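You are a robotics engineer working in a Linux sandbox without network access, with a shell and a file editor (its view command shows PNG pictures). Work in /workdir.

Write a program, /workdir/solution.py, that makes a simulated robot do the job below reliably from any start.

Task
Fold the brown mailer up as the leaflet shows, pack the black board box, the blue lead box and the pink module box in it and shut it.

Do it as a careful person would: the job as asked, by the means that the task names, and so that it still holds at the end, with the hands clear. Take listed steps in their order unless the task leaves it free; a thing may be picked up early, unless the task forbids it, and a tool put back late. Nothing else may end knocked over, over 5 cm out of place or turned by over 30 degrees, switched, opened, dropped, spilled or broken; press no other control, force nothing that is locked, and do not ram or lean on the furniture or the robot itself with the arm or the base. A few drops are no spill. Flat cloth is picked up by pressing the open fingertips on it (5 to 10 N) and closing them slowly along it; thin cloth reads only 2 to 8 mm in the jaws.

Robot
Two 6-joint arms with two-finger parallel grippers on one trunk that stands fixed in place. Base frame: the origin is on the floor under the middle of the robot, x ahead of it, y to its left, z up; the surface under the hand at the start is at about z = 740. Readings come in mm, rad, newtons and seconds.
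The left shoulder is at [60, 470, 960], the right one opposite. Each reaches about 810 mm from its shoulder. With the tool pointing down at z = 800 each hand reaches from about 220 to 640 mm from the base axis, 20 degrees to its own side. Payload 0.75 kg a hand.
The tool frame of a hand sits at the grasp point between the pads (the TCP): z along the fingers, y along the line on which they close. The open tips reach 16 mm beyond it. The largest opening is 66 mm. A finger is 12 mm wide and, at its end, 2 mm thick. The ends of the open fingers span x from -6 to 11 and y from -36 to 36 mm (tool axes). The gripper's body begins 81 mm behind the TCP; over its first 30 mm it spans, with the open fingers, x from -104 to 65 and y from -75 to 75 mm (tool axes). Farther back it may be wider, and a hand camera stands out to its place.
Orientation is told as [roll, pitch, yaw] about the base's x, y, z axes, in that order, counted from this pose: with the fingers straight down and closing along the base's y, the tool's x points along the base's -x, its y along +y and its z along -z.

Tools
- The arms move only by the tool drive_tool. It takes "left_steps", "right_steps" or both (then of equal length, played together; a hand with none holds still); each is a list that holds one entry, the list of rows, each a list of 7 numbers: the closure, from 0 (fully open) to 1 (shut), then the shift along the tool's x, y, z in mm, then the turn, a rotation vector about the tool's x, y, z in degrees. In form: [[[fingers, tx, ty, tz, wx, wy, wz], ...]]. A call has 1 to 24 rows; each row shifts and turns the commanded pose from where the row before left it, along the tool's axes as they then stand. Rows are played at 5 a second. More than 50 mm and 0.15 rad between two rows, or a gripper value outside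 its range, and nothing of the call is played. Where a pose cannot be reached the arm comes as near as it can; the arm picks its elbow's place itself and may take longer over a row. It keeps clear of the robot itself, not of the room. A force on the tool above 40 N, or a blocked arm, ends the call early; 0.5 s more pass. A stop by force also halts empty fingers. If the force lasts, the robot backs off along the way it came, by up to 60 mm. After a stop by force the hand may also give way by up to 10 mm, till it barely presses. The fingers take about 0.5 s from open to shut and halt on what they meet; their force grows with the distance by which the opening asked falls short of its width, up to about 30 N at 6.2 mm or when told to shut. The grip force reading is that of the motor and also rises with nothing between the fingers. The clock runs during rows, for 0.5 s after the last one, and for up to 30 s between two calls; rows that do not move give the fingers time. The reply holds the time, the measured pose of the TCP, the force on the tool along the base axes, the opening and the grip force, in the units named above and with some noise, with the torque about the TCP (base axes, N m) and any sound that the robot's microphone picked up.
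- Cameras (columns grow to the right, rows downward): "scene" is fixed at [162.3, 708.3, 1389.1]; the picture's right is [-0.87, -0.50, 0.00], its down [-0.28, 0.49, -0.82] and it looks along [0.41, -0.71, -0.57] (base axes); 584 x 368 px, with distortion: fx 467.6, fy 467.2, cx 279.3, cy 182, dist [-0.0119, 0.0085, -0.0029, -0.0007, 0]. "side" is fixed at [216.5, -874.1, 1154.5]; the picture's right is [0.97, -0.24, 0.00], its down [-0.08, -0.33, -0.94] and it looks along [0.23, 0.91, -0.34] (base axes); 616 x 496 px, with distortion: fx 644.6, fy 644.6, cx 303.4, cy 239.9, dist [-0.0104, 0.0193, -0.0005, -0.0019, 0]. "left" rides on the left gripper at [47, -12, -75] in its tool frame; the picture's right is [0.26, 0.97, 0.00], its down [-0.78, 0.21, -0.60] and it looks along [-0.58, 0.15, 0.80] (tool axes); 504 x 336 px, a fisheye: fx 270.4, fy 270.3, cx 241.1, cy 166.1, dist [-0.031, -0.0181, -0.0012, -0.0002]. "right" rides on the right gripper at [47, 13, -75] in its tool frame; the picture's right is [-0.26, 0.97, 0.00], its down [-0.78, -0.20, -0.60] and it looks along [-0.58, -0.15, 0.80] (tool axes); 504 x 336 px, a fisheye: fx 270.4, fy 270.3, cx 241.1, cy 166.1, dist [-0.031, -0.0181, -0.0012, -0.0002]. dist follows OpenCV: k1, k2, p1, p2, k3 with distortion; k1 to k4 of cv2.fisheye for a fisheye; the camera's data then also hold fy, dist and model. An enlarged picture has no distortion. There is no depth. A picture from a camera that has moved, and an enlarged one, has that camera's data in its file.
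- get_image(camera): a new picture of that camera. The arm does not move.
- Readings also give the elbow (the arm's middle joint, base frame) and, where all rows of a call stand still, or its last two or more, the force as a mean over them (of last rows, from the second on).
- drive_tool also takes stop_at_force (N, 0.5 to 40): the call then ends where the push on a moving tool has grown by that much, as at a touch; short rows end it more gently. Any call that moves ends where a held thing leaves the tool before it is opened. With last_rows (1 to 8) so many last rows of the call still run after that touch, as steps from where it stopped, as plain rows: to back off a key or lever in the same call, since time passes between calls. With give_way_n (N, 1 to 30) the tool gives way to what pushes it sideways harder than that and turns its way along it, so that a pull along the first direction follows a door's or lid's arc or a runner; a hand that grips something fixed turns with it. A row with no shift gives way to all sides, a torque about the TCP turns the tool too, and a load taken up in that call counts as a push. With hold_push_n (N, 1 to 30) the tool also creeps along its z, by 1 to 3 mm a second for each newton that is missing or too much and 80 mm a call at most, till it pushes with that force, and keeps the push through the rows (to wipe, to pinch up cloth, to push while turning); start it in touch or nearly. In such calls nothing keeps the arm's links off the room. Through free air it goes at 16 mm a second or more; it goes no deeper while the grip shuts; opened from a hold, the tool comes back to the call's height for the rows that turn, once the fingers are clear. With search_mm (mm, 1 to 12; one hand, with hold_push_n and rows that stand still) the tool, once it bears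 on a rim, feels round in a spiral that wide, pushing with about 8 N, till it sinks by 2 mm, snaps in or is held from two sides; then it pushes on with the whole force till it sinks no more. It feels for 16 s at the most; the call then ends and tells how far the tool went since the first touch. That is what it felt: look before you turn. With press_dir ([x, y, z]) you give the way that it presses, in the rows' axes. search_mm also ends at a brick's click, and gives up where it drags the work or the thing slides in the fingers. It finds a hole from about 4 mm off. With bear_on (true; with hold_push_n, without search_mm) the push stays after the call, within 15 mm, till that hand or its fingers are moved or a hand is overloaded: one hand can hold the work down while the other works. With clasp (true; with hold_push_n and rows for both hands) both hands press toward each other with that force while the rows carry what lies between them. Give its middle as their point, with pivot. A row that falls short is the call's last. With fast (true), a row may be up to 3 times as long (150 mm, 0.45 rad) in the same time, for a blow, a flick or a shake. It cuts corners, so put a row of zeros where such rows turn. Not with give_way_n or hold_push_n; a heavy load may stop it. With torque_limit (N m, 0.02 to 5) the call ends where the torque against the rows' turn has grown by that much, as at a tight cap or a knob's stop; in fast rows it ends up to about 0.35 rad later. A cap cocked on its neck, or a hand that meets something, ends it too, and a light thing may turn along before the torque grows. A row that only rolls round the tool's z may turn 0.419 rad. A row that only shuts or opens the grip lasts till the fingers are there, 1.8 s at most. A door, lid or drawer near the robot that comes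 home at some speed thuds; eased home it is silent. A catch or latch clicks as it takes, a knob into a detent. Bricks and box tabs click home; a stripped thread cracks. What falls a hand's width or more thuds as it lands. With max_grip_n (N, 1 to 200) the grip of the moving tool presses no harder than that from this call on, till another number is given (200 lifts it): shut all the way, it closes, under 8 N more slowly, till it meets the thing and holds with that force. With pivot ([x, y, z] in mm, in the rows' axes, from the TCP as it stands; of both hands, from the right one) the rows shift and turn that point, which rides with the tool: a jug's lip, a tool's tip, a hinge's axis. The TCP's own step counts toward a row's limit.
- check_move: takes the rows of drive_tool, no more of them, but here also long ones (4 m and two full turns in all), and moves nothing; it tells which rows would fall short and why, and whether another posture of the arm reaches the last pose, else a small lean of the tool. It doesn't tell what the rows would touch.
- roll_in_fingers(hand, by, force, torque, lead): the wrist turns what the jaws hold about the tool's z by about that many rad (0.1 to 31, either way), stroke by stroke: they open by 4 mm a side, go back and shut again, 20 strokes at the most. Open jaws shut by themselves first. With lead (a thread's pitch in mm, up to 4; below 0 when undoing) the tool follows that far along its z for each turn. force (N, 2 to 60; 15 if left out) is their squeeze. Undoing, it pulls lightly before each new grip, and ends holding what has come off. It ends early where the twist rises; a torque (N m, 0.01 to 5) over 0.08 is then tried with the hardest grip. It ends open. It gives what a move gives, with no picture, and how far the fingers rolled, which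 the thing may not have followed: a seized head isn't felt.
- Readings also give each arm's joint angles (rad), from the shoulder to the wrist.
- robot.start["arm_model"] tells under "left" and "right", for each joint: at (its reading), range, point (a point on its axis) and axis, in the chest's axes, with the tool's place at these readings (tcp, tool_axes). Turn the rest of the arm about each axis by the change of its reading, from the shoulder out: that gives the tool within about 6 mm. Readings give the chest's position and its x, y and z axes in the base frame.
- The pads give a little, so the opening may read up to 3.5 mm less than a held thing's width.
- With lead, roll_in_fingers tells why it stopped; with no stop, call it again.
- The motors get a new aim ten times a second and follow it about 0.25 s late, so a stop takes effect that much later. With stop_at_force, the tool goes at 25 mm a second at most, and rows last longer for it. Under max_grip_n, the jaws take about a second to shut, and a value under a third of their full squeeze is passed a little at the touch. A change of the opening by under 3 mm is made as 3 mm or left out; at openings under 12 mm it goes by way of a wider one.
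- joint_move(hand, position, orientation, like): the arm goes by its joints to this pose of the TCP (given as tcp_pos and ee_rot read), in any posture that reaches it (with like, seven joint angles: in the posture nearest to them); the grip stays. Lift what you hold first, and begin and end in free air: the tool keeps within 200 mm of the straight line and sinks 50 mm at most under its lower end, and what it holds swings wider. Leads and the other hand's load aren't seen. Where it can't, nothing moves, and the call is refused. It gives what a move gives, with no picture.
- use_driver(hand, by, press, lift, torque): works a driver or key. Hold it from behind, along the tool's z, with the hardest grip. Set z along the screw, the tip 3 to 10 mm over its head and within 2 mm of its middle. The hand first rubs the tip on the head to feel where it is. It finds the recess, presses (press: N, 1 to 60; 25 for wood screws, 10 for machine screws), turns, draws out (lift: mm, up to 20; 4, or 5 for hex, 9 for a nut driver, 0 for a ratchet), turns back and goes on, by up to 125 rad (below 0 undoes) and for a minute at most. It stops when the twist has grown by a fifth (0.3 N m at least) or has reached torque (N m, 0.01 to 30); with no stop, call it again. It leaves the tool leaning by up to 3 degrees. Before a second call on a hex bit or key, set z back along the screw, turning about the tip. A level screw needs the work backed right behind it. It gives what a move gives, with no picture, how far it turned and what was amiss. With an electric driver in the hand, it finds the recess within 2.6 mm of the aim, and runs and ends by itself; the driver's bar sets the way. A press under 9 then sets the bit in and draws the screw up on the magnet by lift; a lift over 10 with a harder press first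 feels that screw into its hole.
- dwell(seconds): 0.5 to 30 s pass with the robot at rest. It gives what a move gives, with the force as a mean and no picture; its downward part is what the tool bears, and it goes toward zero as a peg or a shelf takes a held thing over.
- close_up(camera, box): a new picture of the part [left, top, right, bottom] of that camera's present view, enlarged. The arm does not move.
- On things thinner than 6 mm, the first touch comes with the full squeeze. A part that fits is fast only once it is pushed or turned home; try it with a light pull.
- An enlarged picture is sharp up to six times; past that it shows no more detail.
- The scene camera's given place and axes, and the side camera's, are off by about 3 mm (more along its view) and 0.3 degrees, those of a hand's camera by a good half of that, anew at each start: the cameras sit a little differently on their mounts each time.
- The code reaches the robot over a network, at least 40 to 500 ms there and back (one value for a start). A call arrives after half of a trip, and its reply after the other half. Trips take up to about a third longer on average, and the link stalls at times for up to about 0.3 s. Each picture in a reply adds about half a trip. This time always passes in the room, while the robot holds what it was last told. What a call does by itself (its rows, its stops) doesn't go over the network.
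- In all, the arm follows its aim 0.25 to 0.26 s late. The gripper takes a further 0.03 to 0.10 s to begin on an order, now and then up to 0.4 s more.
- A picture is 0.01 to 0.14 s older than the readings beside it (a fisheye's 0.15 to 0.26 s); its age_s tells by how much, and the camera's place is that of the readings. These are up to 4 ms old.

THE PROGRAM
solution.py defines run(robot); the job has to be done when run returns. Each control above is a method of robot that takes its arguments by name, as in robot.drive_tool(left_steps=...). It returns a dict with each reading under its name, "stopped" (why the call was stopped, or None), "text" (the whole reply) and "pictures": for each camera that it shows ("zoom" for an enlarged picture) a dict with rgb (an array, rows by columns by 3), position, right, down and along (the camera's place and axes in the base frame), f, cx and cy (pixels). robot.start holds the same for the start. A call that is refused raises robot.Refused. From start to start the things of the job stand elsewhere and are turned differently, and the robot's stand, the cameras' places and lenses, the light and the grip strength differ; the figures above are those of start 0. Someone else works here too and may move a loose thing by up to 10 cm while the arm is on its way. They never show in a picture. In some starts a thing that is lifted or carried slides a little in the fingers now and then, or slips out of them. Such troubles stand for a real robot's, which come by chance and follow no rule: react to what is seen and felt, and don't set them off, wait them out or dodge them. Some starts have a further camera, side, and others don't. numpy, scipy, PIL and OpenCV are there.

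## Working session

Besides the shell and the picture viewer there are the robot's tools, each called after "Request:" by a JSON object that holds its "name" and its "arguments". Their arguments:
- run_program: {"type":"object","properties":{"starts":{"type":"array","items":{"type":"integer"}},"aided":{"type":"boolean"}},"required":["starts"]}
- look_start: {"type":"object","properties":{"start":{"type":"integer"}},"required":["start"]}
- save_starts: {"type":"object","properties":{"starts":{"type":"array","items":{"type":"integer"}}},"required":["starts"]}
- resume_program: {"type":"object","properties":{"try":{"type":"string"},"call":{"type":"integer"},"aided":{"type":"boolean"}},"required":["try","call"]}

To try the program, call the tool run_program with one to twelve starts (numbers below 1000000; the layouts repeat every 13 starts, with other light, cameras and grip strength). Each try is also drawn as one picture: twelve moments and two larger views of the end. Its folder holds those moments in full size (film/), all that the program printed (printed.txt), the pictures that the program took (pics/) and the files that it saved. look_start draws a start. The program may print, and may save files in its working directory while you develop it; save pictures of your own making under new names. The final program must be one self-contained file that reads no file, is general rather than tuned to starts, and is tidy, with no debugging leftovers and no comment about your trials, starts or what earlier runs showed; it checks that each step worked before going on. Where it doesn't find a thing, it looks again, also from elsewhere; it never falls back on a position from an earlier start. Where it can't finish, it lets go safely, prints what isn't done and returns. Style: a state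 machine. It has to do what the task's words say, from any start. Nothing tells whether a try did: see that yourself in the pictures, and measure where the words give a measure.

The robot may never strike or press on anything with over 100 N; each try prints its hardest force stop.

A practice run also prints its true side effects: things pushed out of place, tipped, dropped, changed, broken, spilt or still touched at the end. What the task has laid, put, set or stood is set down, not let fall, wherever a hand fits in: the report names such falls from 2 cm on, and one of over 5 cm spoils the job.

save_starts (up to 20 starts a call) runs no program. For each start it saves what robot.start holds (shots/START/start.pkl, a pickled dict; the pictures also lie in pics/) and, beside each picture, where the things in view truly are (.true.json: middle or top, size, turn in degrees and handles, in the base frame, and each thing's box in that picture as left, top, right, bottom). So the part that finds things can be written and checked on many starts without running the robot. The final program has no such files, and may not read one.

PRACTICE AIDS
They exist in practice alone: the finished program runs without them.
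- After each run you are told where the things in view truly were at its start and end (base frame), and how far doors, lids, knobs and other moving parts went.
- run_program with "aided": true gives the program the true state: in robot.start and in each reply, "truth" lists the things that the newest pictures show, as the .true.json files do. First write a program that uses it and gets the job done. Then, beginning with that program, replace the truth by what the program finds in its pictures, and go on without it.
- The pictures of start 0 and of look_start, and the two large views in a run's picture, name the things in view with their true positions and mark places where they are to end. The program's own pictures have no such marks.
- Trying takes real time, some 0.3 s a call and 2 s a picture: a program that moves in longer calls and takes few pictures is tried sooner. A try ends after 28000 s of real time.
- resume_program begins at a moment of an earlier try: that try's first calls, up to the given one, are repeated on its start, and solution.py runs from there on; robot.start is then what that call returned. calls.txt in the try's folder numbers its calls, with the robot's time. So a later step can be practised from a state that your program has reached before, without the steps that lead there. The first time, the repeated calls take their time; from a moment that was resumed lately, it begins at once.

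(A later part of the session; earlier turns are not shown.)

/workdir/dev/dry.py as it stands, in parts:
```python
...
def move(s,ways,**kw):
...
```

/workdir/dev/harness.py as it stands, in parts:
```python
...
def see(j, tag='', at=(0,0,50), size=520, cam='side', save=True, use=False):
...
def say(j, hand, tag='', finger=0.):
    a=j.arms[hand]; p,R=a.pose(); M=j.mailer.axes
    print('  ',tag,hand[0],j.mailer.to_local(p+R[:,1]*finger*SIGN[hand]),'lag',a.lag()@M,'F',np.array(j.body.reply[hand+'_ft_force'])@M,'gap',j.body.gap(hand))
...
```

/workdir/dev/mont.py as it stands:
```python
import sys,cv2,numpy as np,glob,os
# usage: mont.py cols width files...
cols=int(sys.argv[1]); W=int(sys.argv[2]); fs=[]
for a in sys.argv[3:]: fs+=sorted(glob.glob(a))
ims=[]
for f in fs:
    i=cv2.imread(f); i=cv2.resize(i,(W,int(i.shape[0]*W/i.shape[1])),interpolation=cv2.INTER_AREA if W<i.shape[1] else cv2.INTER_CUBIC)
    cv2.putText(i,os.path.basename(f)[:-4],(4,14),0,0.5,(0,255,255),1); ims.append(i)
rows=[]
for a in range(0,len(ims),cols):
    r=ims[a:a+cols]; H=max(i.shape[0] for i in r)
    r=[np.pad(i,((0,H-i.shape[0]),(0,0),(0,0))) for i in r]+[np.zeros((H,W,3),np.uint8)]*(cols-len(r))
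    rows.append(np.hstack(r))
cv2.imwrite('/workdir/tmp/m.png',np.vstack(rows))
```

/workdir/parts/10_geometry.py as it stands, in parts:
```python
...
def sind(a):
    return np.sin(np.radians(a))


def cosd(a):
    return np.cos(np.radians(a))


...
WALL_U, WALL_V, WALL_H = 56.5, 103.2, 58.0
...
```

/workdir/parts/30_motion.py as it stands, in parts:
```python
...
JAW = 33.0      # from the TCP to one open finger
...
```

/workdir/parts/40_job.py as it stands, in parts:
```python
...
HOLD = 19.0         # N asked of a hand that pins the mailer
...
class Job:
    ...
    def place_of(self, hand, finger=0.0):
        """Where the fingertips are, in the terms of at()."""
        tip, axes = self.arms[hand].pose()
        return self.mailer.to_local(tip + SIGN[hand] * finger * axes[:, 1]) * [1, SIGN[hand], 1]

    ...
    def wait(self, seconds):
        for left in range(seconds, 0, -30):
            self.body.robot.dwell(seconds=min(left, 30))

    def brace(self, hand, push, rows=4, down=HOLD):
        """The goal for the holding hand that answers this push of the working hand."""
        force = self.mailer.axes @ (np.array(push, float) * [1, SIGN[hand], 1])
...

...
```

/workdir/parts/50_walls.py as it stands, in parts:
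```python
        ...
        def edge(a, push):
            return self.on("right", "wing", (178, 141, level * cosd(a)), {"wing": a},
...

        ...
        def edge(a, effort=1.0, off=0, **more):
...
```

```bash
cd /workdir; cat parts/40_job.py parts/50_walls.py; cat dev/harness.py dev/mk.py dev/last.sh
```

```text
# ---------------------------------------------------------------- the job

HOLD = 19.0         # N asked of a hand that pins the mailer
LIGHT_HOLD = 14.0
SETTING_TIME = 15   # s for which a crease is kept overbent, so that it springs back less
LIFT_STEPS = np.r_[6.5:20:0.75, 20:40:1.25]


class Job:
    def __init__(self, robot):
        self.body = Body(robot)
        self.arms, self.move = self.body.arms, self.body.move
        self.eyes = Eyes(robot, self.arms)
        self.mailer = None

    def at(self, hand, u, v, z, pose=None, push=None, finger=0.0, **more):
        """A goal in the mailer's frame, told for the left hand and mirrored for the right."""
        s, m = SIGN[hand], self.mailer
        if pose is not None:
            more["axes"] = m.axes @ attitude(hand, *pose)
        if push is not None:
            more["force"] = m.axes @ (np.array(push, float) * [1, s, 1])
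        return Goal(m.to_base([u, s * v, z]), finger=s * finger, **more)

    def on(self, hand, panel, point, angles, pose=None, push=None, ride=False, **more):
        """A goal at a point of a panel, told in the flat blank, for the creases at these angles.
        The push turns with the panel; the pose does so with ride."""
        s = SIGN[hand]
        folded = self.mailer.supposing({sided(hand, name): a for name, a in angles.items()})
        rot, shift = folded.frames()[sided(hand, panel)]
        goal = self.at(hand, 0, 0, 0, pose, **more)
        goal.point = rot @ (np.array(point, float) * [1, s, 1]) + shift
        if ride:
            goal.axes = rot @ attitude(hand, *pose)
        if push is not None:
            goal.force = rot @ (np.array(push, float) * [1, s, 1])
        return goal

    def place_of(self, hand, finger=0.0):
        """Where the fingertips are, in the terms of at()."""
        tip, axes = self.arms[hand].pose()
        return self.mailer.to_local(tip + SIGN[hand] * finger * axes[:, 1]) * [1, SIGN[hand], 1]

    def hold(self, hand, u, v, pose, back=0, down=HOLD):
        """Pin the mailer to the table with the shut fingertips."""
        self.move({hand: [self.at(hand, u - back, v, 75, pose, grip=1.0),
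                          self.at(hand, u - back, v, 20), self.at(hand, u, v, 16)]}, settle=True)
        self.move({hand: [self.at(hand, u, v, 4, pace=6),
                          Goal(force=-down * UP, rows=2)]})

    def let_go(self, *hands, height=70):
        self.move({hand: [Goal(force=np.zeros(3), rows=2), Goal(shift=8 * UP, pace=4),
                          Goal(shift=(height - 8) * UP)] for hand in hands})

    def reach_in(self, hand, u, v, pose, back=10, down=HOLD):
        """Pin the floor between the standing walls, with the hand's slim side to the lid."""
        self.move({hand: [self.at(hand, -60, 210, 130, (0, 15, 10, 190), grip=1.0),
                          self.at(hand, u - back - 10, v + 20, 125, pose)]})
        self.hold(hand, u, v, pose, back, down)

    def reach_out(self, hand):
        v = self.place_of(hand)[1]
        self.move({hand: [Goal(force=np.zeros(3), rows=2), Goal(shift=10 * UP, pace=5),
                          self.at(hand, -5, v, 30), self.at(hand, -20, v + 10, 125),
                          self.at(hand, -60, 210, 140), self.at(hand, -60, 210, 140, (0, 10, 0, 60))]})

    def wait(self, seconds):
        for left in range(seconds, 0, -30):
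            self.body.robot.dwell(seconds=min(left, 30))

    def brace(self, hand, push, rows=4, down=HOLD):
        """The goal for the holding hand that answers this push of the working hand."""
        force = self.mailer.axes @ (np.array(push, float) * [1, SIGN[hand], 1])
        return {OTHER[hand]: [Goal(force=-down * UP - force, rows=rows)]}

    def meet_edge(self, hand, u, v, push):
        """Push the outer finger along the table against the edge of a flat flap, firmly enough
        to lift that edge by friction. Gives the height at which the fingertip reads there."""
        def at(v, z, **more):
            return self.at(hand, u, v, z, finger=JAW, **more)

        self.move({hand: [at(v + 10, 70, pose=(0, 8), grip=0.0), at(v + 10, 13)]}, settle=True)
        self.move({hand: [at(v + 10, -3, pace=5, push=(0, 0, -2)), Goal(rows=2)]})
        level = self.place_of(hand, JAW)[2]
        self.move({hand: [at(v, level - 1, push=(0, -push, -2.5), rows=7), Goal(rows=3)],
                   **self.brace(hand, (0, -0.85 * push, 0), rows=8)})
        say(self,hand,f'met {level:.1f}',JAW)
        self.move({hand: [at(v, level + rise, push=(0, -push, 0), rows=6) for rise in (1, 3, 5)]})
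        return level

    def slide(self, x, y, heading, v=195):
        """Draw the mailer over the table with a fingertip of each hand on a side flap."""
        pose, start = (0, 20), self.mailer
        self.move({hand: [self.at(hand, 0, v, 75, pose, grip=1.0), self.at(hand, 0, v, 14)]
                   for hand in HANDS}, settle=True)
        self.move({hand: [self.at(hand, 0, v, 4, pace=5), Goal(force=-5 * UP, rows=2)]
                   for hand in HANDS})
        ways = {hand: [] for hand in HANDS}
        last = {hand: self.at(hand, 0, v, 4).point for hand in HANDS}
        for part in np.linspace(0, 1, 7)[1:]:
            steps = part * np.array([x - start.x, y - start.y, heading - start.heading])
            self.mailer = start.changed(Eyes.PLACE, steps)
            for hand in HANDS:
                goal = self.at(hand, 0, v, 4, pose, pace=10)
                goal.force, last[hand] = unit(goal.point - last[hand]) - 5 * UP, goal.point
                ways[hand].append(goal)
        self.move(ways)
        self.let_go(*HANDS)

    def survey(self):
        """Find the blank, and learn from it where the hands and cameras truly are."""
        views = [self.eyes.shoot(name) for name in self.eyes.nudges]
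        self.eyes.learn_colours(views)
        blank, score = find_blank(views)
        x, y = np.clip([blank.x, blank.y], [330, -70], [380, 30])
        views = []
        for dx, dy, z, *pose in ((-30, 150, 160, 30, 30, -15), (0, 140, 120, 0, 20, 0),
                                 (-40, 150, 170, -25, 0, -8), (20, 150, 110, -55, 0, 15),
                                 (50, 190, 140, -85, 0, 0)):
            self.move({hand: [Goal(np.array([x + dx, y + s * dy, TABLE + z]),
                                   attitude(hand, *pose), grip=1.0), Goal(rows=2)]
                       for hand, s in SIGN.items()})
            views += [self.eyes.shoot(hand) for hand in HANDS]
        views += [self.eyes.shoot(name) for name in self.eyes.fixed]
        self.eyes.learn_colours(views)
        blank, score = find_blank(views)
        self.mailer, agree = self.eyes.calibrate(views, blank)
        print(score, agree, [np.degrees(a.offsets) for a in self.arms.values()])

    # ------------------------------------------------------------ front and back wall

    def by_wing(self, back, wing, tipped=0.0, reach=116, **more):
        """The right hand's goal while it holds its wing, with the back wall at this angle and
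        the floor tipped up about the front crease."""
        goal = self.on("right", "wing", (182, reach, CARD / 2),
                       {"back": back, "lid": 0, "wing": wing}, (0, 90, 0, 180), ride=True, **more)
        rot = turn(self.mailer.axes[:, 1], -tipped)
        crease = self.mailer.to_base([-WALL_U, 0, CARD / 2])
        goal.point, goal.axes = crease + rot @ (goal.point - crease), rot @ goal.axes
        return goal

    def raise_wing(self):
        """Bend up the right wing, which serves as a handle for the walls."""
        self.hold("left", 172, 35, (0, 35, 6))
        level = self.meet_edge("right", 178, 141, 4.5)

        def edge(a, push):
            return self.on("right", "wing", (178, 141, level * cosd(a)), {"wing": a},
                           (0, 8), (0, -push, 0), finger=JAW)

        self.move({"right": [edge(a, 4) for a in [*LIFT_STEPS, *range(40, 81, 4)]]})
        self.wait(6)
        self.mailer.angles["right wing"] = 38
        self.move({"right": [*(edge(a, 0) for a in range(72, 30, -8)),
                             self.at("right", 170, 175, 70, (0, 20))],
                   **self.brace("right", (0, 0, 0))})
        self.let_go("left")

    def take_wing(self):
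        self.move({"right": [self.at("right", 150, 180, 110, (0, 35, 0, 90), grip=0.68),
                             self.by_wing(0, 40, reach=152)]}, settle=True)
        self.move({"right": [self.by_wing(0, 40, pace=8), Goal(grip=1.0, rows=4)]})

    def start_front_crease(self):
        """Pin the front wall and tip up the rest, so that the wall's edge stays off the table."""
        def tipping(angles):
            return {"right": [self.by_wing(0, 40 - 0.4 * a, tipped=a) for a in angles]}

        self.move(tipping(range(4, 53, 4)))
        self.wait(8)
        self.move(tipping(range(48, 19, -4)))
        self.let_go("left")
        self.move(tipping(range(16, -1, -4)))
        self.mailer.angles["front"] = 22

    def fold_back_wall(self):
        self.hold("left", 0, 185, (0, 28, 0))
        self.move({"right": [self.by_wing(b, np.interp(b, [0, 100, 160], [40, 0, -35]))
                             for b in range(4, 149, 4)]})

        def ridge(b, off=0, **more):
            return self.on("left", "lid", (LID_U + 7, 30, -off), {"back": b, "lid": 6},
                           (0, 20, -8), **more)

        self.let_go("left", height=90)
        self.move({"left": [ridge(138, shift=50 * UP), ridge(138, 8)]}, settle=True)
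        self.move({"left": [ridge(b, push=(0, 0, (b - 136) * 0.6)) for b in range(138, 155, 2)],
                   "right": [self.by_wing(b, -35) for b in range(148, 161, 2)]})
        self.wait(SETTING_TIME); say(self,'left','ridge'); see(self,'ridge',size=400)
        self.move({"left": [ridge(140, push=(0, 0, 0), rows=4), ridge(140, shift=50 * UP)],
                   "right": [self.by_wing(146, -30, rows=4)]})
        self.hold("left", 0, 185, (0, 28, 0))
        self.move({"right": [*(self.by_wing(b, np.interp(b, [90, 160], [8, -35]))
                               for b in range(140, 89, -5)),
                             Goal(grip=0.3, rows=3), self.by_wing(90, 0, reach=180)]})
        self.mailer.angles.update({"back": 90, "lid": 0, "right wing": -5})
        self.move({"right": [self.at("right", 60, 240, 170, (0, 50, 0, 90)),
                             self.at("right", -40, 220, 150, (0, 10))]})
        self.let_go("left")

    def fold_front_wall(self):
        def edge(a, effort=1.0, off=0, **more):
            grip, slope = np.interp(a, [100, 150], [0, 0.35]), max(0, 68 - a)
            pose = (np.interp(a, [50, 160], [70, 66]), np.interp(a, [60, 100], [20, 14]),
                    np.interp(a, [20, 100], [-10, -14]))
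            push = (np.interp(a, [20, 100, 150], [3.5, 3, 1.5]), 0,
                    np.interp(a, [20, 60, 160], [2, 2.5, 4]))
            point = (-LID_U + 11 * cosd(slope) - off, 62, -11 * sind(slope))
            return self.on("right", "front", point, {"front": a}, pose, effort * np.array(push),
                           finger=JAW * (1 - grip), grip=grip, **more)

        start = self.mailer.angles["front"]
        self.reach_in("left", 20, 30, (0, 25, 0, 188), back=33)
        self.move({"right": [edge(start, 0, 14, shift=60 * UP), edge(start, 0, 14)]}, settle=True)
        self.move({"right": [edge(start, rows=6)], **self.brace("right", (3, 0, 0), 6)})
        self.move({"right": [edge(a) for a in np.arange(start + 3, 110, 4)]})
        self.move({"right": [edge(a) for a in np.linspace(112, 160, 12)],
                   **self.brace("right", (1, 0, 0), 6, LIGHT_HOLD)})
        self.wait(SETTING_TIME); say(self,'right','top',JAW*.65); see(self,'top',save=False)
        self.mailer.angles["front"] = 90
        self.move({"right": [*(edge(a, 0) for a in range(150, 69, -10)),
                             self.at("right", -90, 65, 85, (66, 10), finger=JAW),
                             self.at("right", -70, 210, 130, (0, 10))],
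                   **self.brace("right", (0, 0, 0), 4, LIGHT_HOLD)})
        self.reach_out("left")

    # ------------------------------------------------------------ ears and side walls

    def fold_ear(self, hand, wall):
        """Sweep an ear round with the shut fingertips, low down so that the wall stays."""
        name, ahead = wall + " ear", wall == "back"
        start = self.mailer.angles[sided(hand, name)]

        def face(a, reach=43, off=0, **more):
            point = ((WALL_U + 15) * (1 if ahead else -1), EAR_V + reach,
                     np.interp(a, [0, 60, 100], [-9, -6, -3]) - off)
            pitches = [0, 10, 12, 16] if ahead else [4, 4, -6, -15]
            pose = (0, np.interp(a, [70, 140], [50, 50 if ahead else 40]),
                    np.interp(a, [0, 40, 140, 170], pitches), -70)
            goal = self.on(hand, name, point, {name: a}, pose, **more)
            goal.point[2] = TABLE + np.interp(a, [0, 90, 140], [20, 20, 13])
            return goal

        before = face(start, 95, 13, shift=30 * UP) if ahead else face(start, 43, 13, shift=70 * UP)
        self.move({hand: [before, face(start, 43, 13)]}, settle=True)
        self.move({hand: [face(a, push=(0, 0, np.interp(a - start, [0, 18, 170], [0.3, 1.1, 1.4])))
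                          for a in np.linspace(start, 146, 27)]})
        self.wait(SETTING_TIME)
        self.mailer.angles[sided(hand, name)] = 88
        self.move({hand: [*(face(a, push=(0, 0, 0)) for a in range(140, 69, -10)),
                          self.at(hand, 10 if ahead else -10, 195, 60)]})

    def fold_ears(self, hand):
        self.reach_in(OTHER[hand], -2, 15, (0, 21, 9, 190), down=LIGHT_HOLD + 2)
        self.move({hand: [self.at(hand, -60, 190, 110, (0, 30, 0, -30), grip=1.0)]})
        self.fold_ear(hand, "front")
        self.fold_ear(hand, "back")
        self.move({hand: [self.at(hand, -60, 210, 130, (0, 20))]})
        self.reach_out(OTHER[hand])

    def on_flap(self, hand, outer, bow, reach, off, pose=None, push=None, u=0, **more):
        """A goal outside a side flap's inner panel; bow is the fold of its two upper creases."""
        return self.on(hand, "inner", (u, INNER_V + reach, -off),
                       {"outer": outer, "rim": bow / 2, "inner": bow / 2}, pose, push, **more)

    def start_flap(self, hand):
        """Lift a side flap by its edge till that edge stays off the table."""
        level = self.meet_edge(hand, 0, EDGE_V, 4)

        def edge(a, push):
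            return self.on_flap(hand, 0, a, EDGE_V - INNER_V, -level * cosd(a), (0, 8),
                                push * np.array([0, -cosd(min(a, 15)), sind(min(a, 15))]), finger=JAW)

        self.move({hand: [edge(a, 4) for a in LIFT_STEPS]})
        self.wait(10)
        self.move({hand: [*(edge(a, 0) for a in range(34, 15, -6)),
                          self.at(hand, 0, 245, 40, finger=JAW)],
                   **self.brace(hand, (0, 0, 0))})

    def raise_side_wall(self, hand):
        """Get one open finger under the flap's edge and carry the wall up against the ears."""
        angles = self.mailer.angles
        outer, bow = angles[hand + " outer"], angles[hand + " rim"] + angles[hand + " inner"]

        def under(outer, bow, push=0.0, off=0, **more):
            slope = max(0, 55 - outer - bow)
            goal = self.on_flap(hand, outer, bow, 57 - 14 * cosd(slope) + off, 14 * sind(slope),
                                (0, np.interp(outer, [30, 80], [38, 46]), 4), (0, 0, push),
                                finger=JAW, grip=0.0, **more)
            goal.point[2] = max(goal.point[2], TABLE + 4)
            return goal

        self.move({hand: [under(outer, bow, off=22)]}, settle=True)
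        self.move({hand: [under(outer, bow, 0.8, pace=5)], **self.brace(hand, (0, -0.8, 0))})
        self.move({hand: [under(a, bow + min(a - outer, 18), 1.2)
                          for a in np.arange(outer + 2, 91, 3)]})
        self.move({hand: [under(91, b, 2) for b in np.linspace(bow + 22, 75, 8)]})
        self.wait(SETTING_TIME)
        see(self,'over',at=(0,SIGN[hand]*100,60),size=400,cam='scene')
        self.move({hand: [*(under(a, a - 20) for a in range(85, 34, -10)),
                          self.at(hand, -20, 220, 140, (0, 20))],
                   **self.brace(hand, (0, 0, 0))})

    def roll_side_wall(self, hand):
        """Press the inner panel over with one finger, then pinch it against the outer wall."""
        angles = self.mailer.angles
        outer, bow = angles[hand + " outer"], angles[hand + " rim"] + angles[hand + " inner"]
        u = -10

        def face(outer, bow, push=0.0, off=0, **more):
            return self.on_flap(hand, outer, bow, 42, 2 + off,
                                (0, np.interp(bow, [60, 110], [22, 12]), 9, 190), (0, 0, push),
                                u, finger=JAW, grip=0.0, **more)

        def astride(z, grip, lean, **more):
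            return self.at(hand, u, WALL_V + 2.5, z, (0, lean, 9, 184), finger=-max(JAW * (1 - grip), 6),
                           grip=grip, **more)

        self.move({hand: [self.at(hand, -50, 220, 140, (0, 15, 10, 190), grip=0.0),
                          face(outer, bow, off=18)]}, settle=True)
        self.move({hand: [*(face(a, bow + 0.3 * (a - outer), 1) for a in np.linspace(outer, 91, 12)),
                          *(face(91, b, 2) for b in np.linspace(bow + 18, 100, 10))]})
        say(self,hand,'flat',JAW); see(self,'flat',at=(0,SIGN[hand]*100,40),size=300,cam='scene')
        self.move({hand: [astride(z, grip, lean, push=(0, 0, -2), rows=2) for z, grip, lean in
                          ((42, 0.1, 11), (36, 0.2, 9), (28, 0.22, 7), (22, 0.25, 5), (18, 0.3, 3))]})
        say(self,hand,'down',-JAW*.7); see(self,'down',at=(0,SIGN[hand]*100,40),size=300,cam='scene')
        self.move({hand: [astride(16, grip, 0, push=(0, 0, 0)) for grip in np.linspace(0.36, 1, 12)]})
        say(self,hand,'pinch',-4); see(self,'pinch',at=(0,SIGN[hand]*100,40),size=300,cam='scene')
        self.move({hand: [Goal(grip=0.55, rows=3), Goal(shift=75 * UP, pace=15),
                          self.at(hand, -60, 210, 130, (0, 15, 10, 190))]})


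# ======== development harness
import pickle, base64, zlib, copy
DRY=False
np.set_printoptions(precision=1, suppress=True, linewidth=170)
class Tap:
    def __init__(s, robot, n=0): s._r=robot; s.n=n; s.start=robot.start; s.Refused=robot.Refused; s.truth={}; s.film=0
    def __getattr__(s, k):
        def f(**kw):
            r=getattr(s._r,k)(**kw); s.n+=1
            if r.get('truth'): s.truth={t['name']:t for t in r['truth']}
            if k=='drive_tool':
                extra=[l for l in r['text'].split('\n') if l and not l.startswith(('left_','right_','chest','time','left joints','right joints'))]
                if extra: print('   !',s.n,[e[:150] for e in extra])
            return r
        return f
def short(n): return ''.join(w[0] for w in n.split()).upper()
TN={'brown mailer '+k:v for k,v in {'front wall':'front','back wall':'back','lid':'lid','tuck flap':'tuck'}.items()}
for _s in HANDS:
    for k,v in {'front ear':'front ear','back ear':'back ear','outer wall':'outer','wall top':'rim','inner wall':'inner','lid wing':'wing','wing':'wing'}.items(): TN[f'brown mailer {_s} {k}']=f'{_s} {v}'
CEN={'back':(85.3,0),'lid':(169.5,0),'tuck':(249,0),'front':(-85.3,0)}
for _s,_g in SIGN.items(): CEN.update({f'{_s} {k}':(u,_g*v) for k,(u,v) in {'back ear':(84.5,124.5),'front ear':(-84.5,124.5),'wing':(168,115),'outer':(0,132.3),'rim':(0,164.7),'inner':(0,196.3)}.items()})
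def infer(A,T,m):
    C={TN.get(n,n):np.array(t['centre']) for n,t in T.items() if 'now' in t}
    def chain(n): return [] if n=='floor' else [n]+chain(PANELS[n][0])
    miss=sorted({k for n in C if n in CEN for k in chain(n)}-set(A))
    if not miss: return
    def res(x):
        f=Mailer(*m['centre'][:2],m['yaw']+90,{**dict.fromkeys(CREASES,0),**{k:v for k,v in A.items() if k in CEN},**dict(zip(miss,x))},m['centre'][2]-1.5).frames()
        return np.concatenate([f[n][0]@[*CEN[n],1.5]+f[n][1]-c for n,c in C.items() if n in CEN]+[x*.003])
    A.update(zip(miss,least_squares(res,np.full(len(miss),50.)).x))
def see(j, tag='', at=(0,0,50), size=520, cam='side', save=True, use=False):
    tap=j.body.robot
    if cam in HANDS: p=tap.get_image(camera=cam)['pictures'][cam]
    else:
        c=j.cams[cam]; d=j.mailer.to_base(at)-c['position']; z=d@c['along']
        u=c['cx']+c['f']*(d@c['right'])/z; v=c['cy']+c['f']*(d@c['down'])/z; w=c['f']*size/z/2; H,W=c['shape']; h=w*H/W
        p=tap.close_up(camera=cam,box=[int(b) for b in [max(0,u-w),max(0,v-h),min(W,u+w),min(H,v+h)]])['pictures']['zoom']
    if save: cv2.imwrite(f's{tap.film:02d}.png',p['rgb'][:,:,::-1]); tap.film+=1
    T=tap.truth; m=T.get('brown mailer')
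    A={TN.get(n,n):t['now'] for n,t in T.items() if 'now' in t}
    if m: infer(A,T,m)
    print('T',tap.film-1 if save else '',tag,(*m['centre'],m['yaw']+90,m['tilt']) if m else None,' '.join(f"{n if ' ' not in n else short(n)}={a:.0f}" for n,a in sorted(A.items()) if abs(a)>2.5))
    if use and m:
        j.mailer=Mailer(*m['centre'][:2],m['yaw']+90,j.mailer.angles)
        j.mailer.angles.update({k:v for k,v in A.items() if k in j.mailer.angles})
    return A
def say(j, hand, tag='', finger=0.):
    a=j.arms[hand]; p,R=a.pose(); M=j.mailer.axes
    print('  ',tag,hand[0],j.mailer.to_local(p+R[:,1]*finger*SIGN[hand]),'lag',a.lag()@M,'F',np.array(j.body.reply[hand+'_ft_force'])@M,'gap',j.body.gap(hand))
def plain(o):
    if isinstance(o,(Body,Eyes,Arm,Kinematics,Mailer,Job)): return ('@',type(o).__name__,{k:plain(v) for k,v in vars(o).items() if k not in('robot','move') and not(k=='arms' and not isinstance(o,Body))})
    if isinstance(o,dict): return {k:plain(v) for k,v in o.items() if k not in('pictures','rgb','colours','truth')}
    return o
def revive(o):
    if isinstance(o,tuple) and len(o)==3 and isinstance(o[0],str) and o[0]=='@':
        c=globals()[o[1]]; x=c.__new__(c); vars(x).update(revive(o[2])); return x
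    if isinstance(o,dict): return {k:revive(v) for k,v in o.items()}
    return o
def mark(j, tag):
    n=j.body.robot.n; pickle.dump((n,plain(j)),open(f'mark_{tag}.pk','wb')); print('MARK',tag,n)
def begin(robot):
    if RESUME:
        n,st=pickle.loads(zlib.decompress(base64.b64decode(RESUME))); old=revive(st); tap=Tap(robot,n)
        j=Job.__new__(Job); vars(j).update(vars(old))
        j.body.robot=j.eyes.robot=tap; j.arms=j.eyes.arms=j.body.arms; j.move=j.body.move
        return j
    j=Job(Tap(robot)); j.cams={k:dict({a:b for a,b in v.items() if a!='rgb'},shape=v['rgb'].shape[:2]) for k,v in robot.start['pictures'].items()}
    return j
def truth(j,cam):
    tap=j.body.robot
    if DRY: return dict(j.mailer.angles),j.mailer
    tap.get_image(camera=cam); T=tap.truth; m=T.get('brown mailer')
    A={TN.get(n,n):t['now'] for n,t in T.items() if 'now' in t}
    return A,(Mailer(*m['centre'][:2],m['yaw']+90,{**j.mailer.angles,**{k:v for k,v in A.items() if k in PANELS}}) if m else j.mailer)
#!/usr/bin/env python3
# mk.py [run mark] < experiment
import sys,glob,base64,zlib,pickle
src=''.join(open(f).read() for f in sorted(glob.glob('/workdir/parts/*.py')))+open('/workdir/dev/harness.py').read()
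res=''
if len(sys.argv)>2:
    f=glob.glob(f'/workdir/runs/{sys.argv[1]}*/mark_{sys.argv[2]}.pk')[0]; raw=open(f,'rb').read()
    res=base64.b64encode(zlib.compress(raw)).decode(); print(f.split('/')[-2],'call',pickle.loads(raw)[0])
exp=sys.stdin.read(); open('/workdir/tmp/exp.py','w').write(exp)
out=src+f'RESUME={res!r}\n'+exp; compile(out,'s','exec'); open('/workdir/solution.py','w').write(out)
#!/bin/bash
R=$(ls -d /workdir/runs/* | tail -1); echo $R
python3 /workdir/dev/mont.py ${1:-4} ${2:-420} "$R/${3:-s??}.png"
```

Request:
{"name": "resume_program", "arguments": {"try": "025_start5", "call": 65, "aided": true}}

```text
start 5: the program crashed; ended at 562 s after 156 calls; force stops 0; side effects: sample mailer is still touched; sample mailer right side is still touched; sample mailer right inner is still touched; picture: runs/039_start5/film.png
truly, at the start (base frame, mm): brown mailer middle [322.0, 14.0, 741.0], turned -84.0 degrees; black board box middle [491.0, -435.0, 749.0], turned 21.0 degrees; brown mailer inside top [326.0, 15.0, 743.0], turned -84.0 degrees; blue lead box middle [567.0, 263.0, 750.0], turned -77.0 degrees; pink module box middle [413.0, -306.0, 757.0], turned 126.0 degrees; brown mailer back wall middle [407.0, 23.0, 741.0], turned to -0.0 degrees (shut 90.0, open 0.0); brown mailer left outer wall middle [308.0, 146.0, 741.0], turned to -0.0 degrees (shut 90.0, open 0.0); brown mailer left back ear middle [393.0, 147.0, 741.0], turned to 0.0 degrees (shut 90.0, open 0.0); brown mailer right inner wall middle [342.0, -181.0, 741.0], turned to 0.0 degrees (shut 90.0, open 0.0); brown mailer right wall top middle [339.0, -150.0, 741.0], turned to 0.0 degrees (shut 90.0, open 0.0); brown mailer front wall middle [237.0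, 6.0, 741.0], turned to 0.0 degrees (shut 90.0, open 0.0); brown mailer left wall top middle [305.0, 178.0, 741.0], turned to 0.0 degrees (shut 90.0, open 0.0); brown mailer right outer wall middle [335.0, -118.0, 741.0], turned to -0.0 degrees (shut 90.0, open 0.0); brown mailer left front ear middle [225.0, 130.0, 741.0], turned to -0.0 degrees (shut 90.0, open 0.0); brown mailer lid middle [490.0, 32.0, 741.0], turned to -0.0 degrees (shut 90.0, open 0.0); brown mailer right back ear middle [418.0, -101.0, 741.0], turned to 0.0 degrees (shut 90.0, open 0.0)
truly, at the end (base frame, mm): brown mailer middle [416.0, -13.0, 741.0], turned -90.0 degrees; black board box middle [491.0, -435.0, 749.0], turned 21.0 degrees; brown mailer inside top [420.0, -13.0, 743.0], turned -90.0 degrees; blue lead box middle [567.0, 263.0, 750.0], turned -77.0 degrees; pink module box middle [446.0, -354.0, 757.0], turned 144.0 degrees; brown mailer right inner wall middle [417.0, -92.0, 786.0], turned to 103.1 degrees (shut 90.0, open 0.0); brown mailer right outer wall middle [417.0, -116.0, 771.0], turned to 90.4 degrees (shut 90.0, open 0.0); brown mailer right wall top middle [417.0, -114.0, 803.0], turned to 29.8 degrees (shut 90.0, open 0.0); brown mailer right front ear middle [374.0, -112.0, 776.0], turned to 92.2 degrees (shut 90.0, open 0.0); brown mailer right back ear middle [450.0, -113.0, 770.0], turned to 90.4 degrees (shut 90.0, open 0.0); brown mailer left front ear middle [373.0, 83.0, 776.0], turned to 97.7 degrees (shut 90.0, open 0.0); brown mailer left back ear middle [448.0, 88.0, 770.0], turned to 88.0 degrees (shut 90.0, open 0.0); brown mailer front wall middle [350.0, -14.0, 769.0], turned to 70.5 degrees (shut 90.0, open 0.0); brown mailer left outer wall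 middle [415.0, 119.0, 742.0], turned to 0.2 degrees (shut 90.0, open 0.0); brown mailer back wall middle [474.0, -13.0, 771.0], turned to 87.6 degrees (shut 90.0, open 0.0); brown mailer right lid wing middle [474.0, -126.0, 855.0], turned to 3.9 degrees (shut 90.0, open 0.0)
truly, parts that move: brown mailer back wall turns from 90 (shut) to 0 (open) degrees: -0 at the start, -0 to 159.7 on the way, 87.6 at the end; brown mailer left outer wall turns from 90 (shut) to 0 (open) degrees: -0 at the start, -0.6 to 2.3 on the way, 0.2 at the end; brown mailer left back ear turns from 90 (shut) to 0 (open) degrees: 0 at the start, -70 to 147.6 on the way, 88 at the end; brown mailer right inner wall turns from 90 (shut) to 0 (open) degrees: 0 at the start, 0 to 103.1 on the way, 103.1 at the end; brown mailer right wall top turns from 90 (shut) to 0 (open) degrees: 0 at the start, -0.2 to 52.6 on the way, 29.8 at the end; brown mailer front wall turns from 90 (shut) to 0 (open) degrees: 0 at the start, 0 to 126.6 on the way, 70.5 at the end; brown mailer left wall top turns from 90 (shut) to 0 (open) degrees: 0 at the start, -0.6 to 0 on the way, -0.2 at the end; brown mailer right outer wall turns from 90 (shut) to 0 (open) degrees: -0 at the start, -0.1 to 90.5 on the way, 90.4 at the end
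=-70 RW=-35
T  back (338.0, -22.0, 742.0, -1.0, 0) back=90 front=19 LBE=-39 lid=4 RW=4
T   (393.0, -20.0, 742.0, 0.0, 0) back=90 front=19 LBE=-39 lid=4 RBE=-39 RW=4
MARK g 105
   top r [-26.4 -55.4  24. ] lag [-13.7   7.1   4.7] F [-13.4  -8.   18.6] gap 43.4
T  top (410.0, -11.0, 741.0, -1.0, 0) back=81 front=127 LBE=-39 lid=3 RBE=-39 RW=4
T  front (411.0, -13.0, 741.0, 0.0, 0) back=81 front=75 LBE=-38 RW=4
MARK h 126
T  ears (412.0, -14.0, 741.0, 0.0, 0) back=86 front=70 RBE=90 RFE=95 RW=4
T  ears (413.0, -12.0, 741.0, 0.0, 0) back=88 front=71 LBE=88 LFE=98 RFE=95 RW=4
MARK j 183
MARK j2 189
   met 1.1 r [  -0.6 -227.1    1.9] lag [ 0.7 -2.2  2.1] F [ -6.2 -12.8  15. ] gap 66.0
T  flap (415.0, -13.0, 741.0, 0.0, 0) back=88 front=70 LBE=88 LFE=98 RBE=90 RFE=95 RI=16
MARK k 201
T 1 over (416.0, -14.0, 741.0, 0.0, 0) back=88 front=70 LBE=88 LFE=98 RFE=96 RI=39 RO=90 RR=44 RW=4
T  raised (416.0, -14.0, 741.0, 0.0, 0) back=88 front=70 LBE=88 LFE=98 RI=21 RO=52 RR=24 RW=4
MARK l 213
   flat r [ -7.5 -57.4  57.2] lag [ 2.6 -2.3 -1.8] F [-2.6 -4.2  3.2] gap 65.8
T 2 flat (416.0, -13.0, 741.0, 0.0, 0) back=88 front=70 LBE=88 LFE=98 RBE=90 RFE=98 RI=50 RO=90 RR=52 RW=4
   ! 221 ['stopped in row 10 (right hand): the held thing left the tool; the commanded pose is now the measured one']
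Traceback (most recent call last):
  File "solution.py", line 1072, in run
    j.roll_side_wall(R); see(j,'rolled',use=True,at=(0,-100,40),size=300,cam='scene'); mark(j,'m')
    ~~~~~~~~~~~~~~~~^^^
  File "solution.py", line 974, in roll_side_wall
    self.move({hand: [astride(z, grip, lean, push=(0, 0, -2), rows=2) for z, grip, lean in
    ~~~~~~~~~^^^^^^^^^^^^^^^^^^^^^^^^^^^^^^^^^^^^^^^^^^^^^^^^^^^^^^^^^^^^^^^^^^^^^^^^^^^^^
  File "solution.py", line 569, in move
    self.play(plans, **options)
    ~~~~~~~~~^^^^^^^^^^^^^^^^^^
  File "solution.py", line 587, in play
    raise Trouble(f"the arm was stopped: {self.reply['stopped']}")
<run_path>.Trouble: the arm was stopped: stopped in row 10 (right hand): the held thing left the tool; the commanded pose is now the measured one
```

```bash
cd /workdir; cat parts/20_vision.py
```

```text
# ---------------------------------------------------------------- pictures

def project(cam, points):
    """Pixels of base-frame points; points that the lens cannot see land far outside."""
    d = np.asarray(points, float) - cam["position"]
    x, y, z = d @ cam["right"], d @ cam["down"], d @ cam["along"]
    k = cam.get("dist")
    if cam.get("model") == "fisheye":
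        r = np.hypot(x, y) + 1e-9
        t = np.minimum(np.arctan2(r, z), 1.5)
        scale = t * (1 + k[0] * t**2 + k[1] * t**4 + k[2] * t**6 + k[3] * t**8) / r
        scale = np.where(t > 1.2, scale * (1 + 10 * (t - 1.2)), scale)
        a, b = x * scale, y * scale
    else:
        z = np.maximum(z, 1.0)
        a, b = np.clip(x / z, -3, 3), np.clip(y / z, -3, 3)
        if k is not None:
            r2 = np.minimum(a * a + b * b, 1.5)
            radial = 1 + k[0] * r2 + k[1] * r2**2 + k[4] * r2**3
            a, b = (a * radial + 2 * k[2] * a * b + k[3] * (r2 + 2 * a * a),
                    b * radial + k[2] * (r2 + 2 * b * b) + 2 * k[3] * a * b)
    return np.stack([cam["cx"] + cam["f"] * a, cam["cy"] + cam.get("fy", cam["f"]) * b], -1)


def moved_camera(cam, rot, shift):
    """The camera after the rigid motion p -> rot p + shift."""
    moved = {key: rot @ cam[key] for key in ("right", "down", "along")}
    return dict(cam, position=rot @ cam["position"] + shift, **moved)


def nudged_camera(cam, nudge):
    """The camera shifted (mm) and turned (degrees) in its own axes."""
    axes = np.column_stack([cam["right"], cam["down"], cam["along"]])
    rot = from_rotvec(axes @ np.radians(nudge[3:]))
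    return moved_camera(cam, rot, cam["position"] + axes @ nudge[:3] - rot @ cam["position"])


def sample(image, pixels):
    pixels = pixels.astype(np.float32)
    return cv2.remap(image, pixels[..., 0], pixels[..., 1], cv2.INTER_LINEAR,
                     borderValue=(np.nan,) * 4)


def table_grid(step, xs=(150, 780), ys=(-600, 460), z=TABLE):
    x, y = np.meshgrid(np.arange(*xs, step), np.arange(*ys, step), indexing="ij")
    return np.stack([x, y, np.full(x.shape, z)], -1).astype(float)


def table_colour(cam):
    """The colour that the bare table top has in a picture, or None if it shows too little."""
    seen = sample(cam["rgb"].astype(np.float32),
                  project(cam, table_grid(10, (250, 620), (-480, 380)))).reshape(-1, 3)
    seen = seen[np.isfinite(seen).all(1)]
    if len(seen) < 60:
        return None
    return np.median(seen[seen[:, 2] >= np.percentile(seen[:, 2], 80)], 0) + 1


def balanced(cam, white):
    return cv2.GaussianBlur(cam["rgb"].astype(np.float32), (0, 0), 0.6) / np.float32(white)


def brownness(colours):
    return (colours[..., 0] - colours[..., 2]) / (colours.sum(-1) + 0.06)


def is_card(colours):
    total = colours.sum(-1) + 0.06
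    green = (2 * colours[..., 1] - colours[..., 0] - colours[..., 2]) / total
    return (brownness(colours) > 0.075) & (np.abs(green) < 0.075) & (total > 0.35)


def is_table(colours):
    return (np.abs(brownness(colours)) < 0.04) & (colours.mean(-1) > 0.55)


def find_blank(views):
    """Match the flat blank's shape with a top view of the table; gives it and a score to 1."""
    step, half = 5.0, 62
    grid = table_grid(step)
    votes, count = np.zeros(grid.shape[:2]), np.zeros(grid.shape[:2])
    for cam in views:
        colours = sample(cam["colours"], project(cam, grid))
        card, table = is_card(colours), is_table(colours)
        votes += card * 1.0 - table
        count += card | table
    votes = cv2.copyMakeBorder((votes / np.maximum(count, 1)).astype(np.float32),
                               half, half, half, half, cv2.BORDER_CONSTANT, value=0)
    best = (-1.0, None)
    for heading in range(-180, 180, 3):
        shape = np.zeros((2 * half + 1,) * 2, np.uint8)
        for outline in OUTLINES.values():
            cells = (outline @ turn(UP, heading).T)[:, 1::-1] / step + half
            cv2.fillPoly(shape, [np.round(cells * 8).astype(np.int32)], 1, shift=3)
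        pattern = 2.0 * shape - cv2.dilate(shape, np.ones((11, 11), np.uint8))
        match = cv2.matchTemplate(votes, pattern.astype(np.float32), cv2.TM_CCORR)
        match /= np.abs(pattern).sum()
        i, j = np.unravel_index(match.argmax(), match.shape)
        if match[i, j] > best[0]:
            best = (float(match[i, j]), Mailer(grid[i, j, 0], grid[i, j, 1], float(heading)))
    return best[1], best[0]


def silhouette(cam, mailer, names=PANELS):
    mask = np.zeros(cam["rgb"].shape[:2], np.uint8)
    frames = mailer.frames()
    for name in names:
        rot, shift = frames[name]
        for face in (-CARD / 2, 0, CARD / 2):
            pixels = project(cam, (OUTLINES[name] + face * UP) @ rot.T + shift)
            cv2.fillPoly(mask, [np.round(pixels * 8).astype(np.int32)], 1, shift=3)
    return mask


class Contour:
    """Points of the mailer's outline in one picture, with the pixels where they are found."""

    def __init__(self, cam, mailer, reach_mm):
        frames, mask = mailer.frames(), silhouette(cam, mailer).astype(np.float32)
        names, points, pixels, normals = [], [], [], []
        for name, (rot, shift) in frames.items():
            flat, outward = BORDERS[name]
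            place = flat @ rot.T + shift
            here = project(cam, place)
            along = unit(project(cam, place + np.cross(UP, outward) @ rot.T) - here)
            normal = along[:, ::-1] * [1, -1]
            normal *= np.sign(((project(cam, place + outward @ rot.T) - here) * normal)
                              .sum(1))[:, None]
            face = np.sign(((project(cam, place + rot[:, 2]) - here) * normal).sum(1))
            flat = flat + CARD / 2 * face[:, None] * UP
            here = project(cam, flat @ rot.T + shift)
            beyond = here[:, None] + normal[:, None] * np.array([2.5, 5.0])[:, None]
            keep = sample(mask, beyond).sum(1) < 0.2
            names += [name] * int(keep.sum())
            points.append(flat[keep])
            pixels.append(here[keep])
            normals.append(normal[keep])
        self.names, self.points = np.array(names, str), np.vstack(points)
        self.found, self.normals = np.vstack(pixels), np.vstack(normals)
        self.scale = np.ones(len(names))
        if names:
            self.search(cam, mailer, reach_mm)

    def search(self, cam, mailer, reach_mm):
        """Look along each normal for the step from card to something light and not brown."""
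        self.scale = np.linalg.norm(self.places(mailer.frames()) - cam["position"], axis=1) / cam["f"]
        reach = np.clip(reach_mm / self.scale, 2.5, 45)
        gap = int(np.clip(2 * CARD / np.median(self.scale), 5, 16))
        offsets = np.arange(-np.ceil(reach.max()) - gap, np.ceil(reach.max()) + gap + 0.1, 0.5)
        colours = sample(cam["colours"],
                         self.found[:, None] + self.normals[:, None] * offsets[:, None])
        brown, light = brownness(colours), colours[..., 2]
        mid = np.arange(2 * gap, len(offsets) - 2 * gap)
        inside = np.minimum(brown[:, mid - 2 * gap], brown[:, mid - gap - 2])
        outside = np.maximum(brown[:, mid + 4], brown[:, mid + gap + 2])
        valid = ((inside - outside > 0.05) & (outside < 0.06) & (outside > -0.06)
                 & (np.minimum(light[:, mid + 4], light[:, mid + gap + 2]) > 0.4)
                 & (np.abs(offsets[mid]) <= reach[:, None]))
        rise = np.nan_to_num(light[:, mid + 1] - light[:, mid - 1])
        score = np.where(valid, rise * (1 - 0.3 * np.abs(offsets[mid]) / reach[:, None]), 0)
        best = np.clip(score.argmax(1), 1, len(mid) - 2)
        rows = np.arange(len(best))
        a, b, c = (rise[rows, best + k] for k in (-1, 0, 1))
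        fine = np.clip((c - a) / (2 * np.maximum(2 * b - a - c, 1e-6)), -1, 1)
        self.found = self.found + self.normals * (offsets[mid][best] + fine / 2)[:, None]
        keep = score[rows, best] > 0.03
        for field in ("names", "points", "found", "normals", "scale"):
            setattr(self, field, getattr(self, field)[keep])

    def places(self, frames):
        places = np.empty_like(self.points)
        for name in set(self.names):
            rot, shift = frames[name]
            chosen = self.names == name
            places[chosen] = self.points[chosen] @ rot.T + shift
        return places

    def misses(self, cam, frames):
        """How far the model's points lie from the found edges, in mm."""
        off = project(cam, self.places(frames)) - self.found
        return (off * self.normals).sum(1) * self.scale


def fit_contours(model, spreads, reaches, start=None):
    """Fit parameters x, of known spreads about zero, where model(x) gives (cameras, mailer).

    Gives x, its standard errors and the number of outline points that agree with it."""
    spreads = np.asarray(spreads, float)
    x = np.zeros(len(spreads)) if start is None else np.array(start, float)
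    prior = np.diag(spreads**-2)
    for reach in reaches:
        cams, mailer = model(x)
        contours = [Contour(cam, mailer, reach) for cam in cams]

        def misses(y):
            cams, mailer = model(y)
            frames = mailer.frames()
            return np.concatenate([c.misses(cam, frames) for c, cam in zip(contours, cams)])

        miss = misses(x)
        jac = np.stack([(misses(x + 0.05 * e) - miss) / 0.05 for e in np.eye(len(x))], 1)
        soft = max(0.7, reach / 4)
        move = np.zeros(len(x))
        for _ in range(8):
            weight = 0.25 / (soft**2 + (miss + jac @ move)**2)
            normal = jac.T @ (jac * weight[:, None]) + prior
            move = -np.linalg.solve(normal, jac.T @ (weight * miss) + prior @ x)
        x = x + move
    agree = int((np.abs(miss + jac @ move) < 1.5).sum())
    return x, np.sqrt(np.diag(np.linalg.inv(normal))), agree
```

```bash
cd /workdir; python3 - <<'E'
import re
p='parts/50_walls.py'; s=open(p).read()
old=s[s.index('        self.move({"right": [edge(a) for a in np.arange(start + 3, 110, 4)]})'):s.index('        self.mailer.angles["front"] = 90')]
new='''        self.move({"right": [edge(a) for a in np.arange(start + 3, 121, 4)]})
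        angle = 120
        for effort in (7, 11, 15, 18, 21, 24, 26):
            slant = min(angle + 25, 176)
            push = effort * np.array([sind(slant) / 2, 0, cosd(slant) / 1.35])
            goal = edge(angle + 4, rows=4)
            goal.force = self.mailer.axes @ push
            self.move({"right": [goal], **self.brace("right", push * [1, 0, 0], 4, HOLD - 2)})
            u, _, z = self.place_of("right", JAW)
            angle = np.clip(np.degrees(np.arctan2(z - 3, -u - WALL_U)), 120, 150)
            say(self,'right',f'{effort} {angle:.0f}',JAW); see(self,'top',save=False)
            if angle >= 150:
                break
        self.wait(SETTING_TIME); say(self,'right','top',JAW); see(self,'top',size=300)
'''
s=s.replace(old,new)
s=s.replace('''            grip, slope = np.interp(a, [100, 150], [0, 0.35]), max(0, 68 - a)
''','''            slope = max(0, 68 - a)
''').replace('''finger=JAW * (1 - grip), grip=grip, **more)

        start = self.mailer.angles["front"]''','''finger=JAW, grip=0.0, **more)

        start = self.mailer.angles["front"]''')
open(p,'w').write(s)
E
cat dev/dry.py; cat dev/clr.py; dev/last.sh 3 500
```

```text
# dry run of solution.py (a resume experiment): reach and clearance
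import sys,numpy as np,pickle,traceback
sys.path.insert(0,'/workdir/dev'); import clr
G={'__name__':'sol'}; exec(open('/workdir/solution.py').read(),G)
class Fake:
    Refused=KeyError; start=pickle.load(open('/workdir/shots/5/start.pkl','rb'))
    def dwell(s,**kw): return {}
    def drive_tool(s,**kw):
        r={'stopped':None,'text':''}
        for h,a in J[0].arms.items():
            q=np.zeros(7); q[[0,1,3,4,5,6]]=a.aim; r[h+'_joint angles']=q; r[h+'_finger_gap']=max(2.5,66*(1-a.grip)); r[h+'_ft_force']=np.zeros(3)
        return r
J=[]; ob=G['begin']
def begin(r): J.append(ob(r)); return J[0]
G['begin']=begin; G['see']=lambda j,*a,**k:dict(j.mailer.angles,fake=1); G['say']=lambda *a,**k:None; G['mark']=lambda *a:None; G['DRY']=True
oon=G['Job'].on
def on(s,hand,panel,point,angles,*a,**k):
    g=oon(s,hand,panel,point,angles,*a,**k); g.angles={G['sided'](hand,n):v for n,v in angles.items()}; return g
G['Job'].on=on
om=G['Body'].move; sh=G['short']
def move(s,ways,**kw):
    plans={}; states={}
    for h,goals in ways.items():
        a=s.arms[h]; keep=(a.aim,a.grip,a.force); plans[h]=[]; states[h]=[]
        try:
            for g in goals:
                p=a.plan([g]); plans[h]+=p; states[h]+=[getattr(g,'angles',None)]*len(p); a.aim,a.grip,a.force=p[-1]
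        finally: a.aim,a.grip,a.force=keep
    n=max(map(len,plans.values())); low=gap=q5=plate=lim=1e9; jump=0; hit={}; ang={}
    for i in range(n):
        C={}
        for h in ways:
            st=states[h][min(i,len(states[h])-1)]; ang={**ang,**st} if st else {k:v for k,v in ang.items() if len(ways)>1}
        m=J[0].mailer.supposing(ang)
        for h,a in s.arms.items():
            q,g=(plans[h][min(i,len(plans[h])-1)][:2] if h in plans else (a.aim,a.grip)); p,R=a.pose(q)
            B=p+clr.BODY@R.T; F=clr.fingers(g); Fw=p+F@R.T; C[h]=np.vstack([B[::7],Fw[::5]])
            if h in plans or ang:
                for k,(d,_,near) in clr.panel_dist(G,m,B).items():
                    if d<6: hit.setdefault(h[0]+'BODY-'+(sh(k) if ' ' in k else k),[]).append((i,d))
                for k,(d,_,near) in clr.panel_dist(G,m,Fw).items():
                    if len(near) and (h in plans or -F[near,2].min()>8): hit.setdefault(h[0]+'-'+(sh(k) if ' ' in k else k),[]).append((i,-F[near,2].min()))
            if h in plans:
                low=min(low,B[:,2].min()-740); q5=min(q5,abs(np.degrees(q[4]))); pr=plans[h][min(i,len(plans[h]))-1][0] if i else a.aim; jump=max(jump,np.degrees(np.abs(q-pr).max()))
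                plate=min(plate,np.maximum(B[:,0]-180,B[:,2]-833).min()); lim=min(lim,np.degrees(np.minimum(q-a.kin.limits[:,0],a.kin.limits[:,1]-q).min()))
        gap=min(gap,np.linalg.norm(C['left'][:,None]-C['right'],axis=2).min())
    msg=[f'{k} {v:.0f}' for k,v,t in(('low',low,low<15),('hands',gap,gap<35),('q5',q5,q5<15),('jump',jump,jump>14),('plate',plate,plate<15),('lim',lim,lim<8)) if t]
    msg+=[f"{k}[{v[0][0]}-{v[-1][0]}/{n} {(min if 'BODY' in k else max)(x[1] for x in v):.0f}]" for k,v in hit.items() if 'BODY' in k or max(x[1] for x in v)>(5 if '-a' not in sys.argv else -1)]
    if msg or '-v' in sys.argv:
        fr=[f for f in traceback.extract_stack() if f.filename=='<string>' and f.name not in('move','play')]
        print('>'.join(f'{f.name}:{f.lineno-L0 if f.lineno>L0 else f.lineno}' for f in fr[-2:]),*msg,*([{h[0]:np.degrees(p[-1][0]).round() for h,p in plans.items()}] if '-v' in sys.argv else []))
    om(s,ways,**kw)
L0=open('/workdir/solution.py').read().split('\nRESUME=')[0].count('\n')+2
G['Body'].move=move
try: G['run'](Fake()); print('dry ok')
except Exception as e:
    print('DRY FAIL',repr(e),[(f.name,f.lineno-L0 if f.lineno>L0 else f.lineno) for f in traceback.extract_tb(e.__traceback__) if f.filename=='<string>'])
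# gripper model and clearances (tool frame: origin at the fingertips, body at z<0)
import numpy as np,glob,pickle
def _box(xs,ys,ds,st=9):
    g=[np.linspace(a,b,max(2,int(abs(b-a)/st)+1)) for a,b in(xs,ys,ds)]
    P=np.stack(np.meshgrid(*g),-1).reshape(-1,3); on=sum((P[:,i]==g[i][0])|(P[:,i]==g[i][-1]) for i in range(3))>0
    return P[on]*[1,1,-1]
BODY=np.vstack([_box((-30,30),(-75,75),(97,125)),_box((-104,-30),(-22,22),(97,150)),_box((30,65),(-25,25),(85,108)),_box((-30,30),(-28,28),(125,250),14)])
_F=[]
for d in [0,2,4,7,10,13,16,20,24,28,32,36,40,45,50,55,60,66,72,80,88]:
    t=min(d,70)/70; x0,x1=-5.5-24.5*t,5.5+17.5*t; y0,y1=.087*min(d,60),2+.466*min(d,60)
    _F+=[(x,y,-d) for x in np.linspace(x0,x1,3+int(d/8)) for y in(y0,y1)]+[(x,(y0+y1)/2,-d) for x in(x0,x1)]
FING=np.array(_F)
def fingers(grip): 
    F=FING+[0,33*(1-grip),0]; return np.vstack([F,F*[1,-1,1]])
def panel_dist(G,m,P):
    out={}
    for n,(rot,sh) in m.frames().items():
        L=(P-sh)@rot; poly=np.array(G['PANELS'][n][3],float); a=poly; b=np.roll(poly,-1,0)
        lo,hi=poly.min(0)-30,poly.max(0)+30; k=np.where((abs(L[:,2])<32)&(L[:,:2]>lo).all(1)&(L[:,:2]<hi).all(1))[0]
        if not len(k): continue
        q=L[k,None,:2]; e=b-a; t=np.clip(((q-a)*e).sum(-1)/((e*e).sum(-1)+1e-9),0,1); dd=np.linalg.norm(q-a-t[...,None]*e,axis=-1).min(1)
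        cr=((a[:,1]>q[...,1])!=(b[:,1]>q[...,1]))&(q[...,0]<a[:,0]+(q[...,1]-a[:,1])*e[:,0]/(e[:,1]+1e-9)); dd[cr.sum(1)%2==1]=0
        D=np.hypot(dd,np.maximum(abs(L[k,2]-1.5)-1.5,0)); near=k[D<1.5]
        out[n]=(D.min(),k[D.argmin()],near)
    return out
def load():
    G={'__name__':'s'}; exec(''.join(open(f).read() for f in sorted(glob.glob('/workdir/parts/*.py'))),G); G['START']=pickle.load(open('/workdir/shots/5/start.pkl','rb')); return G
/workdir/runs/039_start5
```

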